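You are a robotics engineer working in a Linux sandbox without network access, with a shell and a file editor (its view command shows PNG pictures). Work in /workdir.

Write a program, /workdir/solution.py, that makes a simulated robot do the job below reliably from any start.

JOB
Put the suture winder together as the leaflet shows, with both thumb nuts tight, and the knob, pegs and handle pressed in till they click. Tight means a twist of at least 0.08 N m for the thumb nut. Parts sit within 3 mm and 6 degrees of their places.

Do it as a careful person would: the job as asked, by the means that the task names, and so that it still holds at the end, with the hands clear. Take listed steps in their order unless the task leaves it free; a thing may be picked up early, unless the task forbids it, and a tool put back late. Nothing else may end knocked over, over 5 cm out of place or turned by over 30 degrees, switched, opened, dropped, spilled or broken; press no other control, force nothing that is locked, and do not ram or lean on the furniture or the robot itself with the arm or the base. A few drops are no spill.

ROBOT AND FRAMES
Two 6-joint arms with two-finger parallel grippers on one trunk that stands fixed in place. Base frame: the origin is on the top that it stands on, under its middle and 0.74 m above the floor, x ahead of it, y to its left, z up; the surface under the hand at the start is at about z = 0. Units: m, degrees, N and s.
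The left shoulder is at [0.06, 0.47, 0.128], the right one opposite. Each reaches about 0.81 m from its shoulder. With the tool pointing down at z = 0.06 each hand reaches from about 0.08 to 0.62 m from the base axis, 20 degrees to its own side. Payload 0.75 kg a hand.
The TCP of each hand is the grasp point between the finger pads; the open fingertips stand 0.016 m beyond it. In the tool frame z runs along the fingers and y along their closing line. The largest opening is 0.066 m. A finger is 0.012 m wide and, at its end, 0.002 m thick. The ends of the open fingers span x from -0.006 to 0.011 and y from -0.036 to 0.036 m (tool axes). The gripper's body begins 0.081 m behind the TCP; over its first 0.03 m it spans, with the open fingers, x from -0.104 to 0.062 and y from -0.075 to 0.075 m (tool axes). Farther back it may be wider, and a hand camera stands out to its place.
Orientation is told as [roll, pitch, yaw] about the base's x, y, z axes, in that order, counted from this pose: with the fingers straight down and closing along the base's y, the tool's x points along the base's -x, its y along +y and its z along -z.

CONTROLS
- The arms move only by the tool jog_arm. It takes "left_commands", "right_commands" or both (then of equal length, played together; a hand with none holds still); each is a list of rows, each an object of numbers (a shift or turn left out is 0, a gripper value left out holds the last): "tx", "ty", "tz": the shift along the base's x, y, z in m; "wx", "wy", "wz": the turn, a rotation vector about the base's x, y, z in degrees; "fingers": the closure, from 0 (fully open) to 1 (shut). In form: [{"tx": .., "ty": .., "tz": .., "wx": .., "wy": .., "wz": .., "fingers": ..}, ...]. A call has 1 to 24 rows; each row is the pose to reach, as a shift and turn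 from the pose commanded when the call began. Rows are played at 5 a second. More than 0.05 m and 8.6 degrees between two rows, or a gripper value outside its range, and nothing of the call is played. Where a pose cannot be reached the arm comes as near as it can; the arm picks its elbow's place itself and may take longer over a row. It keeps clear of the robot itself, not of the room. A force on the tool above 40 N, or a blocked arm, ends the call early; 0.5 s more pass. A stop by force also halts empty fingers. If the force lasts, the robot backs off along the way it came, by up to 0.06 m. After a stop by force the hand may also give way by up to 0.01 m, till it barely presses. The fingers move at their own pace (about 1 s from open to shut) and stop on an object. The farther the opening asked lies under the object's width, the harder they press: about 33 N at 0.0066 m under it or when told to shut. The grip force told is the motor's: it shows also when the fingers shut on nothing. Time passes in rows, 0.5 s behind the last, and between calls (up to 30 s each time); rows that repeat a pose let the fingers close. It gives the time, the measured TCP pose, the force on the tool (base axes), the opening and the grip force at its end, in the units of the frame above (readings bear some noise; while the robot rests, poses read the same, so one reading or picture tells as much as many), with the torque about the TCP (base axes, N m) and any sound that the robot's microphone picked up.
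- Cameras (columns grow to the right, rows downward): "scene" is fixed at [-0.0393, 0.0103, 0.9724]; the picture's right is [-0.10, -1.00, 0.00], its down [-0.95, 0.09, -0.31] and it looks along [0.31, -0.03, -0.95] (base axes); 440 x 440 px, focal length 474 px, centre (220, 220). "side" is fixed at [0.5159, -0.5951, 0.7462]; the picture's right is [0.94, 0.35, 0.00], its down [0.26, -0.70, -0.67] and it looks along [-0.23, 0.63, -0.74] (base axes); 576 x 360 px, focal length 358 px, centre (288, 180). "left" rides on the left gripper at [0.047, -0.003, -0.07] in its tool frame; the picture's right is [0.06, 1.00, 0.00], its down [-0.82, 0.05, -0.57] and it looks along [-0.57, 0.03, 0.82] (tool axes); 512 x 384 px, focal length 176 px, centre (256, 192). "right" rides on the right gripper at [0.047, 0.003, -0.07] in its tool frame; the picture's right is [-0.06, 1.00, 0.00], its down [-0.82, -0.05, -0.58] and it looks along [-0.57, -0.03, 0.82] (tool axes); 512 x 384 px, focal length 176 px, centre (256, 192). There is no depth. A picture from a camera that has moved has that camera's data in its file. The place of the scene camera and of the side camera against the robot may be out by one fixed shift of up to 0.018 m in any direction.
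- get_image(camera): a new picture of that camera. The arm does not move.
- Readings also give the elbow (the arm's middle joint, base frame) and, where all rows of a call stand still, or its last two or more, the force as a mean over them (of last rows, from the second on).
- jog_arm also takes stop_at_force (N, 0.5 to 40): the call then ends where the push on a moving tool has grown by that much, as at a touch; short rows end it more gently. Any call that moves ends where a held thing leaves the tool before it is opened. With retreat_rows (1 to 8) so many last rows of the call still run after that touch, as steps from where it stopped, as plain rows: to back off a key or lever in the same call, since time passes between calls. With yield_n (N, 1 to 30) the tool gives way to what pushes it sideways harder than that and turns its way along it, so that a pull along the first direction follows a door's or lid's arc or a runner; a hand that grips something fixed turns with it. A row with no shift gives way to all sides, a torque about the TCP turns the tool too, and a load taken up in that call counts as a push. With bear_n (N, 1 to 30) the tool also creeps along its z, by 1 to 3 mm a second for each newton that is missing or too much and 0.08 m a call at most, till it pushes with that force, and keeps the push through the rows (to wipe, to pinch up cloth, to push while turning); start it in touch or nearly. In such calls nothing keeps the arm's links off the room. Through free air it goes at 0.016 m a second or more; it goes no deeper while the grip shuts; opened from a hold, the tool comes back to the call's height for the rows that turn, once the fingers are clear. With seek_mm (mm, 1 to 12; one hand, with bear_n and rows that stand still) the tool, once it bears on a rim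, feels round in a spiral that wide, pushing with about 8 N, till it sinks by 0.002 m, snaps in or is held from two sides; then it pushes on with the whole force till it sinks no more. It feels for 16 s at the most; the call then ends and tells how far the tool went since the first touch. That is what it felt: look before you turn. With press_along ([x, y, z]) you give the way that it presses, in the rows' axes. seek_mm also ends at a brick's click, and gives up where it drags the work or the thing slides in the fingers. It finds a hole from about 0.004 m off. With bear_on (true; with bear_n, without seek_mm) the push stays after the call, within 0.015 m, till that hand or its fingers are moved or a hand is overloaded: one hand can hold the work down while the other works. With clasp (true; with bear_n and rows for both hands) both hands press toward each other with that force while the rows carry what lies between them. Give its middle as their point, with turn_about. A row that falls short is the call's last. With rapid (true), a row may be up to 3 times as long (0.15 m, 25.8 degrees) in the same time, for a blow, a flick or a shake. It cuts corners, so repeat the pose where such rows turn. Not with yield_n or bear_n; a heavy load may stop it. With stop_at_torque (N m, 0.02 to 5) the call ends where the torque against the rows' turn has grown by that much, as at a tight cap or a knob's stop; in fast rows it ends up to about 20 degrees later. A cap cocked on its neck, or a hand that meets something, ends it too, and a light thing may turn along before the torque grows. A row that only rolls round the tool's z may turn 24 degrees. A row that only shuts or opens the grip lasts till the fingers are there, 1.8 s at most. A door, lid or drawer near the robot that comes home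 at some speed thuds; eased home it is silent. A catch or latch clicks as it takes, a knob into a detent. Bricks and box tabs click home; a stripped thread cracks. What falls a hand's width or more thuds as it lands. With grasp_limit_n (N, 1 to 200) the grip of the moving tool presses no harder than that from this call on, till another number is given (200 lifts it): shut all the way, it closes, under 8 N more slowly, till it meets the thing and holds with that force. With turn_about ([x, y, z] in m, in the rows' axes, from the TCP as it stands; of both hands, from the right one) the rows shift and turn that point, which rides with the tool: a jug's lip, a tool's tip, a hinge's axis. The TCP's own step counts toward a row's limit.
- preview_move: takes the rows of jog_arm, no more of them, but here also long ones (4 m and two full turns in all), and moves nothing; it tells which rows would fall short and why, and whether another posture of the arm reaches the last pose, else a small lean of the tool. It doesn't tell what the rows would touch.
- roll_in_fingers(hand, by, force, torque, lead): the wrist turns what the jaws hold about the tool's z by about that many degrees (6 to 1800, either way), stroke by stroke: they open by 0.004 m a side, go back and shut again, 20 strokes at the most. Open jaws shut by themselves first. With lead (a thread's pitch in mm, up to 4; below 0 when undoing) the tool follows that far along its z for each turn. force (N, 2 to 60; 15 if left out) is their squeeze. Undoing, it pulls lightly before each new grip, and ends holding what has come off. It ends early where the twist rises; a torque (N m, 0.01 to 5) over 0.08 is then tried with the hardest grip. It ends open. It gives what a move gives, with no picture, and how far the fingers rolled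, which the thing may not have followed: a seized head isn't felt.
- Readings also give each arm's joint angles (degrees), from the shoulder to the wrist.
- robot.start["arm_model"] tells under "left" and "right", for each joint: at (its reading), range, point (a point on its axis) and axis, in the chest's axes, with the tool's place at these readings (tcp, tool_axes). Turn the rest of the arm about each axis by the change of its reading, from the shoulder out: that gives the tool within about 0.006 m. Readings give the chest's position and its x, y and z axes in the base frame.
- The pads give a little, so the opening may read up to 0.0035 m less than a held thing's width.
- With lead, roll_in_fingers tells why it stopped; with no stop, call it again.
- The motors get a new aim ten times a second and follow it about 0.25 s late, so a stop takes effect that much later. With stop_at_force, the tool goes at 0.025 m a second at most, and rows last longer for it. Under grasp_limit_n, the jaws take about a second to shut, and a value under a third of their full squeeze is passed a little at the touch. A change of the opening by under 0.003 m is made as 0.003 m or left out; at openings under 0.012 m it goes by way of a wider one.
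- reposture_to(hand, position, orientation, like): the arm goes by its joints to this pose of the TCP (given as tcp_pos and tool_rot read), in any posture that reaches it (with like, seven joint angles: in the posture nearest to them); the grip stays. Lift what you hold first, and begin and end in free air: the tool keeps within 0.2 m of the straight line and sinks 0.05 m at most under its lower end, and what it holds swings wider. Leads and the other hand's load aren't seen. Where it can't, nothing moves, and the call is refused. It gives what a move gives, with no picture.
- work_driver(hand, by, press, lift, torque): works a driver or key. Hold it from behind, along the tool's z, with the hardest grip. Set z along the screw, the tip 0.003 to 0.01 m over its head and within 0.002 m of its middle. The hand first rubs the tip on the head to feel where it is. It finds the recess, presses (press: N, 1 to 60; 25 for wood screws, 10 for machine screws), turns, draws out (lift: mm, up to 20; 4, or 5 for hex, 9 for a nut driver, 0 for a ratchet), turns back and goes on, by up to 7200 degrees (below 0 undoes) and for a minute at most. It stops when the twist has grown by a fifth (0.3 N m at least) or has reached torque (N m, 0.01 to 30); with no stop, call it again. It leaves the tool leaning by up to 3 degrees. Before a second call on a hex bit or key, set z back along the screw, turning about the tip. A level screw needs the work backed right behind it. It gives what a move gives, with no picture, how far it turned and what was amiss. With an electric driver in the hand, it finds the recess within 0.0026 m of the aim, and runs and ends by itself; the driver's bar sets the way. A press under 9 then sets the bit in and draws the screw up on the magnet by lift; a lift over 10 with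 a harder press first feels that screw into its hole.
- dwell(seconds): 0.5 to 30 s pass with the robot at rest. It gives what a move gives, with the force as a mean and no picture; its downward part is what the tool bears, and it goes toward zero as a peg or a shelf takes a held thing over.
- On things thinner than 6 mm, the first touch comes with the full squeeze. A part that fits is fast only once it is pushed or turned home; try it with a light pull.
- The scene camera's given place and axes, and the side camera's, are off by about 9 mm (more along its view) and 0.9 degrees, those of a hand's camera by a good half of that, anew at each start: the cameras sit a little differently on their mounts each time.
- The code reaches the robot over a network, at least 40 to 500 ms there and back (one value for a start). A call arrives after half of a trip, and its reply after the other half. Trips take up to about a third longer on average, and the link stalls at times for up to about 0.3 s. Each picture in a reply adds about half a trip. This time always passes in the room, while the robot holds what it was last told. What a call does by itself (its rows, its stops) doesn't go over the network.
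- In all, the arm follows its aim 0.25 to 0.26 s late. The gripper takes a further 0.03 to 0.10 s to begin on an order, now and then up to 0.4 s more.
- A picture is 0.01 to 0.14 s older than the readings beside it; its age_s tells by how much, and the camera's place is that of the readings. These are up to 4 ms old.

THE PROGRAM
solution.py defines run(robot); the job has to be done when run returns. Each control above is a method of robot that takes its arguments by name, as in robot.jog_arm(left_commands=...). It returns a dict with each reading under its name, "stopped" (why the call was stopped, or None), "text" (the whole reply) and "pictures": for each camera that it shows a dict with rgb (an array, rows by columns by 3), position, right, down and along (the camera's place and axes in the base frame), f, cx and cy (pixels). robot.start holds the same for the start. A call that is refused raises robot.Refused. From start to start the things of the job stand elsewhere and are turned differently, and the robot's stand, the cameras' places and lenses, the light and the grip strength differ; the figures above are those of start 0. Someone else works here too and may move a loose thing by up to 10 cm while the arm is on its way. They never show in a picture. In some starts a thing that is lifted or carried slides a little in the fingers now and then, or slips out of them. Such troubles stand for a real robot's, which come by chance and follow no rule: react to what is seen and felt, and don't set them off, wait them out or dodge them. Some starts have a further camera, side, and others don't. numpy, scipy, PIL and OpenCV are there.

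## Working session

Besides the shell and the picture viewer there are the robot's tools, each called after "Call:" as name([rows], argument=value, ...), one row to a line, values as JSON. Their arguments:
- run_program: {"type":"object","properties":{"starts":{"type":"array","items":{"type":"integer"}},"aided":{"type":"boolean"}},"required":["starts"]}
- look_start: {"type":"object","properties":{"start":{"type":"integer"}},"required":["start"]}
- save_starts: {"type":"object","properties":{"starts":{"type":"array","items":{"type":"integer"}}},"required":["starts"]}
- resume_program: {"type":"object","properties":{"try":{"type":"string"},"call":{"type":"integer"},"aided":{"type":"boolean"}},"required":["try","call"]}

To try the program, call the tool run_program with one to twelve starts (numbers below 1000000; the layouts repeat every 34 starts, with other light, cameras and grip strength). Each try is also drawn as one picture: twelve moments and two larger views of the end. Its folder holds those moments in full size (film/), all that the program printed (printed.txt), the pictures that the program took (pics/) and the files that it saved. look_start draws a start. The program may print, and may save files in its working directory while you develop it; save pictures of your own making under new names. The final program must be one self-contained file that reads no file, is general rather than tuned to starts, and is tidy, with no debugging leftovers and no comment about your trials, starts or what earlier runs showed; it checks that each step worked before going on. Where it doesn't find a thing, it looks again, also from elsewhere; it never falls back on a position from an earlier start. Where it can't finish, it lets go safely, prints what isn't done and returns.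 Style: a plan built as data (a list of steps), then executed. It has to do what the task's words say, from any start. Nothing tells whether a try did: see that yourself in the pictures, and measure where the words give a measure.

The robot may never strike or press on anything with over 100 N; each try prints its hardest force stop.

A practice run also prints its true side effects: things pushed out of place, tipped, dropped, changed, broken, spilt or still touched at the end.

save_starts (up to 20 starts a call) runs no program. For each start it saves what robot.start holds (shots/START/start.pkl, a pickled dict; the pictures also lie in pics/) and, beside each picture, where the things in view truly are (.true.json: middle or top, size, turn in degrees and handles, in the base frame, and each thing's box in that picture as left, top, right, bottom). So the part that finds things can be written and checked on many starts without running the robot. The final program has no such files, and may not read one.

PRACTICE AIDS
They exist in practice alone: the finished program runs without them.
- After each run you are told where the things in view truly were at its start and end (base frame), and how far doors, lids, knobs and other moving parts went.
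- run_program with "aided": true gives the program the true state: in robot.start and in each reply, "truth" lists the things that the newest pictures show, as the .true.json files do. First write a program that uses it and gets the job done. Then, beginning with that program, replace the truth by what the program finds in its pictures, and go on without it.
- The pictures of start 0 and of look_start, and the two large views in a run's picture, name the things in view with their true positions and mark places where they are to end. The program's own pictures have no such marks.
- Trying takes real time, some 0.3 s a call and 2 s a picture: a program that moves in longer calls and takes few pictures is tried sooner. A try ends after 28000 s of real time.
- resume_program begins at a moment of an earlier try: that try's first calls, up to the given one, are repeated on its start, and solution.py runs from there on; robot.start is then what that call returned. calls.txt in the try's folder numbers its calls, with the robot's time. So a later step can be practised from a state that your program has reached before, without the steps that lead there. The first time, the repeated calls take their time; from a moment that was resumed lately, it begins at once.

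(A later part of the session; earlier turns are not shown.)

```bash
cd /workdir && ls -la . src dev tools tmp | head -150 && wc -l src/*.py
```

```text
.:
total 48
drwxr-xr-x 10 agent agent 4096 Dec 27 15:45 .
drwxr-xr-x 22 root  root  4096 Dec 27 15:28 ..
drwxr-xr-x  2 agent agent 4096 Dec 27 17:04 dev
drwxr-xr-x  2 agent agent 4096 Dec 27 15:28 pics
drwxr-xr-x 27 agent agent 4096 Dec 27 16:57 runs
drwxr-xr-x 36 agent agent 4096 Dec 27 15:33 shots
-rw-r--r--  1 agent agent 1928 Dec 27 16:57 solution.py
drwxr-xr-x  2 agent agent 4096 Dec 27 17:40 src
drwxr-xr-x  3 agent agent 4096 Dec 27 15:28 start0
drwxr-xr-x  4 agent agent 4096 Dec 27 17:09 tmp
drwxr-xr-x  3 agent agent 4096 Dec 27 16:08 tools

dev:
total 48
drwxr-xr-x  2 agent agent 4096 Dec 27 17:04 .
drwxr-xr-x 10 agent agent 4096 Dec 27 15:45 ..
-rw-r--r--  1 agent agent 2457 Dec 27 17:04 base0.py
-rw-r--r--  1 agent agent 3103 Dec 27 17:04 exp1.py
-rw-r--r--  1 agent agent 1449 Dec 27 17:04 fake.py
-rw-r--r--  1 agent agent 5610 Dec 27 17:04 geo.py
-rw-r--r--  1 agent agent 5260 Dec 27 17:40 harness.py
-rw-r--r--  1 agent agent 2106 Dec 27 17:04 lib.py
-rw-r--r--  1 agent agent  870 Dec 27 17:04 replay.py
-rw-r--r--  1 agent agent 1027 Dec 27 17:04 show.py

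src:
total 144
drwxr-xr-x  2 agent agent  4096 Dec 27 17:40 .
drwxr-xr-x 10 agent agent  4096 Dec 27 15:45 ..
-rw-r--r--  1 agent agent  1490 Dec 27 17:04 a2_paint.py
-rw-r--r--  1 agent agent  3469 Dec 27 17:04 a_geom.py
-rw-r--r--  1 agent agent  9193 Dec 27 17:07 b_shape.py
-rw-r--r--  1 agent agent  9397 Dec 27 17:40 c_vision.py
-rw-r--r--  1 agent agent  5985 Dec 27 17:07 d_parts.py
-rw-r--r--  1 agent agent  6227 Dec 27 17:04 e_kin.py
-rw-r--r--  1 agent agent  4073 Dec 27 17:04 f_belief.py
-rw-r--r--  1 agent agent  9939 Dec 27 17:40 g_arm.py
-rw-r--r--  1 agent agent 16489 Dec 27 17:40 h2_find.py
-rw-r--r--  1 agent agent  5260 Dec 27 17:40 h3_eyes.py
-rw-r--r--  1 agent agent 10931 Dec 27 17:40 h_world.py
-rw-r--r--  1 agent agent  5138 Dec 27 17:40 i_grip.py
-rw-r--r--  1 agent agent 20756 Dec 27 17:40 j_skill.py

tmp:
total 13652
drwxr-xr-x  4 agent agent    4096 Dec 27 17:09 .
drwxr-xr-x 10 agent agent    4096 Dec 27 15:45 ..
-rw-r--r--  1 agent agent  950774 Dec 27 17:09 a.png
-rw-r--r--  1 agent agent 2001404 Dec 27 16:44 b.png
-rw-r--r--  1 agent agent    1293 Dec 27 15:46 b1.py
-rw-r--r--  1 agent agent    3783 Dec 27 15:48 b2.pkl
-rw-r--r--  1 agent agent    1960 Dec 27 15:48 b2.py
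-rw-r--r--  1 agent agent    2852 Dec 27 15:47 bx.pkl
-rw-r--r--  1 agent agent    1877 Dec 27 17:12 f1.py
-rw-r--r--  1 agent agent    1287 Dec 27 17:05 f2.py
-rw-r--r--  1 agent agent    1046 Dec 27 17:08 f3.py
-rw-r--r--  1 agent agent    1016 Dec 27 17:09 f4.py
-rw-r--r--  1 agent agent     582 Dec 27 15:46 fing.pkl
-rw-r--r--  1 agent agent    2058 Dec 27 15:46 fing.py
-rw-r--r--  1 agent agent     616 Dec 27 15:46 fing2.pkl
-rw-r--r--  1 agent agent     595 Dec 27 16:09 fr.py
-rw-r--r--  1 agent agent  118702 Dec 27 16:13 k1.pkl
-rw-r--r--  1 agent agent    1610 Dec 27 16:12 k1.py
-rw-r--r--  1 agent agent    2355 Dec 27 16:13 k2.py
-rw-r--r--  1 agent agent 3494688 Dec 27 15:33 m0.png
-rw-r--r--  1 agent agent 3581285 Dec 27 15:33 m1.png
-rw-r--r--  1 agent agent 2943142 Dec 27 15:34 m2.png
-rw-r--r--  1 agent agent    2314 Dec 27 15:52 p1.py
-rw-r--r--  1 agent agent    2634 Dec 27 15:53 p2.py
-rw-r--r--  1 agent agent  777838 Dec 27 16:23 paint.pkl
-rw-r--r--  1 agent agent    1541 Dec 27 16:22 paint.py
-rw-r--r--  1 agent agent    1541 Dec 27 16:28 plan.py
-rw-r--r--  1 agent agent     793 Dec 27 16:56 t.py
-rw-r--r--  1 agent agent     925 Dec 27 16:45 v.py
drwxr-xr-x  2 agent agent    4096 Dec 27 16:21 x_start15
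drwxr-xr-x  2 agent agent    4096 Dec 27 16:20 x_start24

tools:
total 28
drwxr-xr-x  3 agent agent 4096 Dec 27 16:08 .
drwxr-xr-x 10 agent agent 4096 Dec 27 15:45 ..
drwxr-xr-x  2 agent agent 4096 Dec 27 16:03 __pycache__
-rw-r--r--  1 agent agent  595 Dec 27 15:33 mont.py
-rw-r--r--  1 agent agent  891 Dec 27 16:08 plot.py
-rw-r--r--  1 agent agent  400 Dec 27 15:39 sheet.py
-rw-r--r--  1 agent agent  241 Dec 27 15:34 tr.py
    30 src/a2_paint.py
   131 src/a_geom.py
   175 src/b_shape.py
   188 src/c_vision.py
   124 src/d_parts.py
   121 src/e_kin.py
   106 src/f_belief.py
   209 src/g_arm.py
   296 src/h2_find.py
   108 src/h3_eyes.py
   213 src/h_world.py
   112 src/i_grip.py
   401 src/j_skill.py
  2214 total
```

```bash
cd /workdir && cat src/a_geom.py src/a2_paint.py src/b_shape.py
```

```text
"""Assembles the suture winder with two soft arms, guided by the hand cameras."""
import functools
import itertools
from dataclasses import dataclass

import cv2
import numpy as np
from scipy.spatial import ConvexHull, cKDTree
from scipy.spatial.distance import cdist
from scipy.spatial.transform import Rotation

MM = 1e-3
DEG = np.pi / 180
EX, EY, EZ = np.eye(3)


# ---------------------------------------------------------------- rigid motions

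def turn(vector):
    """Rotation matrix of a rotation vector (radians)."""
    return cv2.Rodrigues(np.asarray(vector, float).reshape(3, 1))[0]


def turn_vector(rotation):
    return Rotation.from_matrix(rotation).as_rotvec()


def about(axis, angle):
    """Rotation matrices about a coordinate axis (0, 1 or 2), for one angle or an array of them."""
    out = np.zeros(np.shape(angle) + (3, 3))
    i, j = (axis + 1) % 3, (axis + 2) % 3
    out[..., axis, axis] = 1
    out[..., i, i] = out[..., j, j] = np.cos(angle)
    out[..., j, i] = np.sin(angle)
    out[..., i, j] = -np.sin(angle)
    return out


def rx(angle):
    return about(0, angle)


def ry(angle):
    return about(1, angle)


def rz(angle):
    return about(2, angle)


def pose(position=(0, 0, 0), rotation=np.eye(3)):
    out = np.zeros(np.broadcast_shapes(np.shape(position)[:-1], np.shape(rotation)[:-2]) + (4, 4))
    out[..., :3, :3], out[..., :3, 3], out[..., 3, 3] = rotation, position, 1
    return out


def at_mm(x, y, z, rotation=np.eye(3)):
    return pose(np.array([x, y, z]) * MM, rotation)


def inverse(frame):
    return pose(-frame[:3, :3].T @ frame[:3, 3], frame[:3, :3].T)


def carry(frame, points):
    if frame.ndim > 2:
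        return points @ frame[..., :3, :3].swapaxes(-1, -2) + frame[..., None, :3, 3]
    return np.asarray(points) @ frame[:3, :3].T + frame[:3, 3]


def nudged(frame, six):
    """The frame shifted by six[:3] and turned about its own origin by six[3:]."""
    return pose(frame[:3, 3] + six[:3], turn(six[3:]) @ frame[:3, :3])


def difference(frame, reference):
    """The shift and turn that nudge reference into frame."""
    return np.r_[frame[:3, 3] - reference[:3, 3], turn_vector(frame[:3, :3] @ reference[:3, :3].T)]


def shifted(frame, shift):
    return pose(frame[..., :3, 3] + shift, frame[..., :3, :3])


def norm(vector):
    return float(np.linalg.norm(vector))


def norm_of(vectors):
    return np.linalg.norm(vectors, axis=-1)


def unit(vector):
    return np.asarray(vector, float) / max(norm(vector), 1e-12)


def wrap(angle):
    return (angle + np.pi) % (2 * np.pi) - np.pi


def heading(vector):
    return float(np.arctan2(vector[1], vector[0]))


def angle_between(a, b):
    return float(np.arctan2(norm(np.cross(a, b)), np.dot(a, b)))


def align(a, b):
    """The least rotation that takes direction a to direction b."""
    axis = np.cross(a, b)
    if norm(axis) < 1e-9:
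        axis = np.cross(a, EX if abs(a[0]) < 0.9 * norm(a) else EY)
    return turn(unit(axis) * angle_between(a, b))




def crossing(vector):
    """The matrix that takes the cross product with a vector."""
    return np.cross(np.eye(3), vector)


def both(rotation):
    """Turns the shift and the turn of a nudge alike."""
    return np.kron(np.eye(2), rotation)


def spread_of(shift, tilt):
    """Covariance of a nudge from its spreads in mm and degrees, each one number or one for each axis."""
    return np.diag(np.r_[np.broadcast_to(shift, 3) * MM, np.broadcast_to(tilt, 3) * DEG] ** 2)


# ---------------------------------------------------------------- paints

# Mean and spread of (log brightness, log red/green, log blue/green), with the table's colour as the reference.
TABLE_COLOUR = np.array([140.0, 172.0, 155.0])
PAINTS = {
    "any": ((4.9, -0.05, 0.0), (0.5, 0.5, 0.5)),
    "mask": ((3.7, -0.04, -0.03), (0.4, 0.1, 0.1)),
    "finger": ((3.7, -0.06, -0.04), (0.33, 0.08, 0.08)),
    "table": ((4.9, -0.19, -0.1), (0.33, 0.05, 0.05)),
    "blue": ((4.35, -0.15, 0.3), (0.3, 0.07, 0.09)),
    "navy": ((3.95, -0.22, 0.35), (0.35, 0.09, 0.1)),
    "white": ((5.1, 0.0, -0.01), (0.3, 0.045, 0.05)),
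    "paper": ((5.0, 0.0, -0.02), (0.35, 0.05, 0.06)),
    "red": ((4.25, 0.88, -0.12), (0.35, 0.2, 0.11)),
    "brass": ((4.25, 0.18, -0.9), (0.33, 0.12, 0.24)),
    "yellow": ((4.25, 0.0, -1.15), (0.42, 0.07, 0.28)),
    "wood": ((4.65, 0.22, -0.33), (0.33, 0.06, 0.08)),
    "black": ((3.85, -0.02, -0.04), (0.38, 0.1, 0.13)),
    "steel": ((4.7, -0.03, -0.07), (0.42, 0.13, 0.16)),
    "print": ((4.75, -0.02, -0.05), (0.3, 0.07, 0.07)),
    "white hole": ((4.1, 0.02, -0.03), (0.4, 0.06, 0.07)),
    "red hole": ((3.1, 0.95, -0.05), (0.35, 0.22, 0.12)),
    "brass hole": ((3.4, 0.08, -0.92), (0.27, 0.13, 0.2)),
    "wood hole": ((3.6, 0.28, -0.42), (0.42, 0.09, 0.12)),
    "navy hole": ((3.3, -0.2, 0.2), (0.4, 0.12, 0.18)),
}
PAINT = {name: number for number, name in enumerate(PAINTS)}
PAINT_MEAN, PAINT_SPREAD = np.array(list(PAINTS.values())).swapaxes(0, 1)
# ---------------------------------------------------------------- solids and their outlines

LINE, CIRCLE, FLANK = range(3)


def hull(paint, points):
    """Convex solid through points (mm)."""
    return [("hull", paint, np.array(points, float) * MM)]


def box(paint, xs, ys, zs, rounding=0.0):
    corners = []
    for signs in itertools.product((0, 1), repeat=3):
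        corner = np.array([span[s] for span, s in zip((xs, ys, zs), signs)], float)
        inward = rounding * (1 - 2 * np.array(signs))
        ways = np.vstack([np.eye(3), (1 - np.eye(3)) / np.sqrt(2)])
        corners += list(corner + inward * (1 - ways)) if rounding else [corner]
    return hull(paint, corners)


def lathe(paint, profile, at=(0, 0, 0), axis=EZ):
    """Stack of cones through a profile of (radius, height) in mm."""
    at, axis = np.array(at, float), np.array(axis, float)
    return [("cone", paint, ((at + h0 * axis) * MM, axis, (h1 - h0) * MM, r0 * MM, r1 * MM))
            for (r0, h0), (r1, h1) in zip(profile, profile[1:]) if h1 > h0]


def disc(paint, radius, at, axis=EZ):
    """A round patch on a face, such as the mouth of a hole."""
    return lathe(paint, [(radius, 0), (radius, 0.03)], at, axis)


class Shape:
    """A union of convex solids that can be hit by rays and can list the edges a camera may see."""

    def __init__(self, solids):
        self.solids = solids
        planes, starts, hull_paints, cones, cone_paints, edges, extent = [], [], [], [], [], [], []
        for kind, paint, data in solids:
            paint = PAINT[paint]
            if kind == "hull":
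                mesh = ConvexHull(data)
                starts.append(len(planes))
                planes += list(np.unique(mesh.equations.round(7), axis=0))
                hull_paints.append(paint)
                extent += list(data)
                edges += [(LINE, paint, 0, 0, *data[a], *data[b], *EX, *EY) for a, b in self.creases(mesh)]
                continue
            foot, axis, length, r0, r1 = data
            head = foot + axis * length
            across = unit(np.cross(axis, EY if abs(axis[1]) < 0.9 else EX))
            frame = (*across, *np.cross(axis, across))
            cones.append((*foot, *axis, length, r0, (r1 - r0) / length))
            cone_paints.append(paint)
            extent += [end + s * r * np.sqrt(1 - axis.clip(-1, 1) ** 2) for end, r in ((foot, r0), (head, r1))
                       for s in (-1, 1)]
            edges.append((CIRCLE, paint, r1, r1, *head, *head, *frame))
            if length > 0.2 * MM:
                edges.append((CIRCLE, paint, r0, r0, *foot, *foot, *frame))
                edges += [(FLANK + side, paint, r0, r1, *foot, *head, *frame) for side in (0, 1)]
        self.planes, self.starts = np.array(planes, np.float32), starts
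        self.cones = np.array(cones)
        self.paints = np.array(hull_paints + cone_paints)
        edges = np.array(edges)
        self.edges = edges[np.sort(np.unique(edges.round(7), axis=0, return_index=True)[1])]
        self.low, self.high = np.min(extent, 0), np.max(extent, 0)
        self.middle, self.radius = (self.low + self.high) / 2, norm(self.high - self.low) / 2

    @staticmethod
    def creases(mesh):
        found = set()
        for face, corners in enumerate(mesh.simplices):
            for k, other in enumerate(mesh.neighbors[face]):
                if mesh.equations[face, :3] @ mesh.equations[other, :3] < 0.998:
                    found.add(tuple(sorted(np.delete(corners, k))))
        return sorted(found)

    @functools.cache
    def skin(self, spacing):
        """Points on the solids' faces, about `spacing` apart, and the paint of each."""
        points, paints = [], []
        for kind, paint, data in self.solids:
            if kind == "hull":
                found = []
                for a, b, c in data[ConvexHull(data).simplices]:
                    count = int(max(norm(a - b), norm(b - c), norm(c - a)) / spacing) + 2
                    u, v = np.mgrid[:count, :count].reshape(2, -1, 1) / (count - 1)
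                    found.append((a + u * (b - a) + v * (c - a))[(u + v)[:, 0] < 1.001])
            else:
                foot, axis, length, r0, r1 = data
                corners, found = np.array([(0, 0), (r0, 0), (r1, length), (0, length)]), []
                for a, b in zip(corners, corners[1:]):
                    for radius, height in np.linspace(a, b, int(norm(b - a) / spacing) + 2):
                        angles = np.linspace(0, 2 * np.pi, int(2 * np.pi * radius / spacing) + 2)
                        ring = rz(angles) @ [radius, 0, height]
                        found.append(foot + ring @ align(EZ, axis).T)
            points.append(np.vstack(found))
            paints += [PAINT[paint]] * len(points[-1])
        points = np.vstack(points)
        distinct = np.unique((points / (0.75 * spacing)).round(), axis=0, return_index=True)[1]
        return points[distinct], np.array(paints)[distinct]

    def hit(self, origin, rays):
        """Depth and paint where each ray from origin first meets the shape (depth inf for a miss)."""
        depths = []
        with np.errstate(all="ignore"):
            if self.starts:
                slope = rays.astype(np.float32) @ self.planes[:, :3].T
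                cross = -(self.planes[:, :3] @ origin.astype(np.float32) + self.planes[:, 3]) / slope
                enter = np.maximum.reduceat(np.where(slope < 0, cross, 0), self.starts, axis=1)
                leave = np.minimum.reduceat(np.where(slope >= 0, cross, np.inf), self.starts, axis=1)
                depths.append(np.where((enter < leave) & (enter > 0), enter, np.inf))
            if len(self.cones):
                start, axis = origin - self.cones[:, :3], self.cones[:, 3:6]
                length, r0, taper = self.cones[:, 6:].T
                height, climb = (start * axis).sum(1), rays @ axis.T
                radius, growth = r0 + taper * height, taper * climb
                a = (rays ** 2).sum(1)[:, None] - climb ** 2 - growth ** 2
                b = rays @ start.T - height * climb - radius * growth
                c = (start ** 2).sum(1) - height ** 2 - radius ** 2
                root = np.sqrt(b * b - a * c)
                first, second = (-b - root) / a, (-b + root) / a
                low, high = -height / climb, (length - height) / climb
                enter = np.maximum(np.minimum(low, high), np.where((a > 0) | (growth > 0), first, -np.inf))
                leave = np.minimum(np.maximum(low, high), np.where((a > 0) | (growth < 0), second, np.inf))
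                depths.append(np.where((enter < leave) & (enter > 0), enter, np.inf))
        depths = np.hstack(depths)
        nearest = depths.argmin(1)
        return depths[np.arange(len(rays)), nearest], self.paints[nearest]

    def sample(self, eye, step):
        """Edge number, angle and run of points about `step` radians apart as seen from eye."""
        kind, r0, r1 = self.edges[:, 0], self.edges[:, 2], self.edges[:, 3]
        foot, head, across, beside = np.split(self.edges[:, 4:], 4, axis=1)
        run, to_eye = head - foot, eye - foot
        length = np.linalg.norm(run, axis=1) + 1e-12
        along = (to_eye * run).sum(1) / length
        distance = np.linalg.norm(to_eye - run * (along / length).clip(0, 1)[:, None], axis=1)
        u, v = (to_eye * across).sum(1), (to_eye * beside).sum(1)
        grazing = (r0 + (r1 - r0) / length * along) / (np.hypot(u, v) + 1e-12)
        flank = np.arctan2(v, u) + np.where(kind == FLANK, 1, -1) * np.arccos(grazing.clip(-1, 1))
        count = np.where(kind == CIRCLE, np.maximum(12, 2 * np.pi * r0 / (step * distance)),
                         np.minimum(length / (step * distance) + 0.5, 70)).astype(int)
        count[(kind >= FLANK) & (abs(grazing) >= 1)] = 0
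        edge = np.repeat(np.arange(len(count)), count)
        share = (np.arange(len(edge)) - np.repeat(np.cumsum(count) - count, count) + 0.5) / count[edge]
        return edge, np.where(kind[edge] == CIRCLE, 2 * np.pi * share, flank[edge]), share

    def points(self, edge, angle, share):
        """Places and tangents of sampled edge points."""
        rows = self.edges[edge]
        r0, r1 = rows[:, 2:3], rows[:, 3:4]
        foot, head, across, beside = np.split(rows[:, 4:], 4, axis=1)
        cos, sin, share = np.cos(angle)[:, None], np.sin(angle)[:, None], share[:, None]
        radial = cos * across + sin * beside
        tangent = np.where(rows[:, :1] == CIRCLE, cos * beside - sin * across, head - foot + (r1 - r0) * radial)
        return foot + share * (head - foot) + (r0 + share * (r1 - r0)) * radial, tangent


class Balls:
    """Balls (x, y, z, radius) that hide whatever is behind them."""

    middle, radius = np.zeros(3), np.inf

    def __init__(self, balls):
        self.balls = balls

    def hit(self, origin, rays):
        middles, squares = self.balls[:, :3] - origin, (rays ** 2).sum(1)[:, None]
        along = rays @ middles.T
        inside = along ** 2 - squares * ((middles ** 2).sum(1) - self.balls[:, 3] ** 2)
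        depth = np.where((inside > 0) & (along > 0), along / squares, np.inf).min(1)
        return depth, np.full(len(rays), PAINT["mask"])
```

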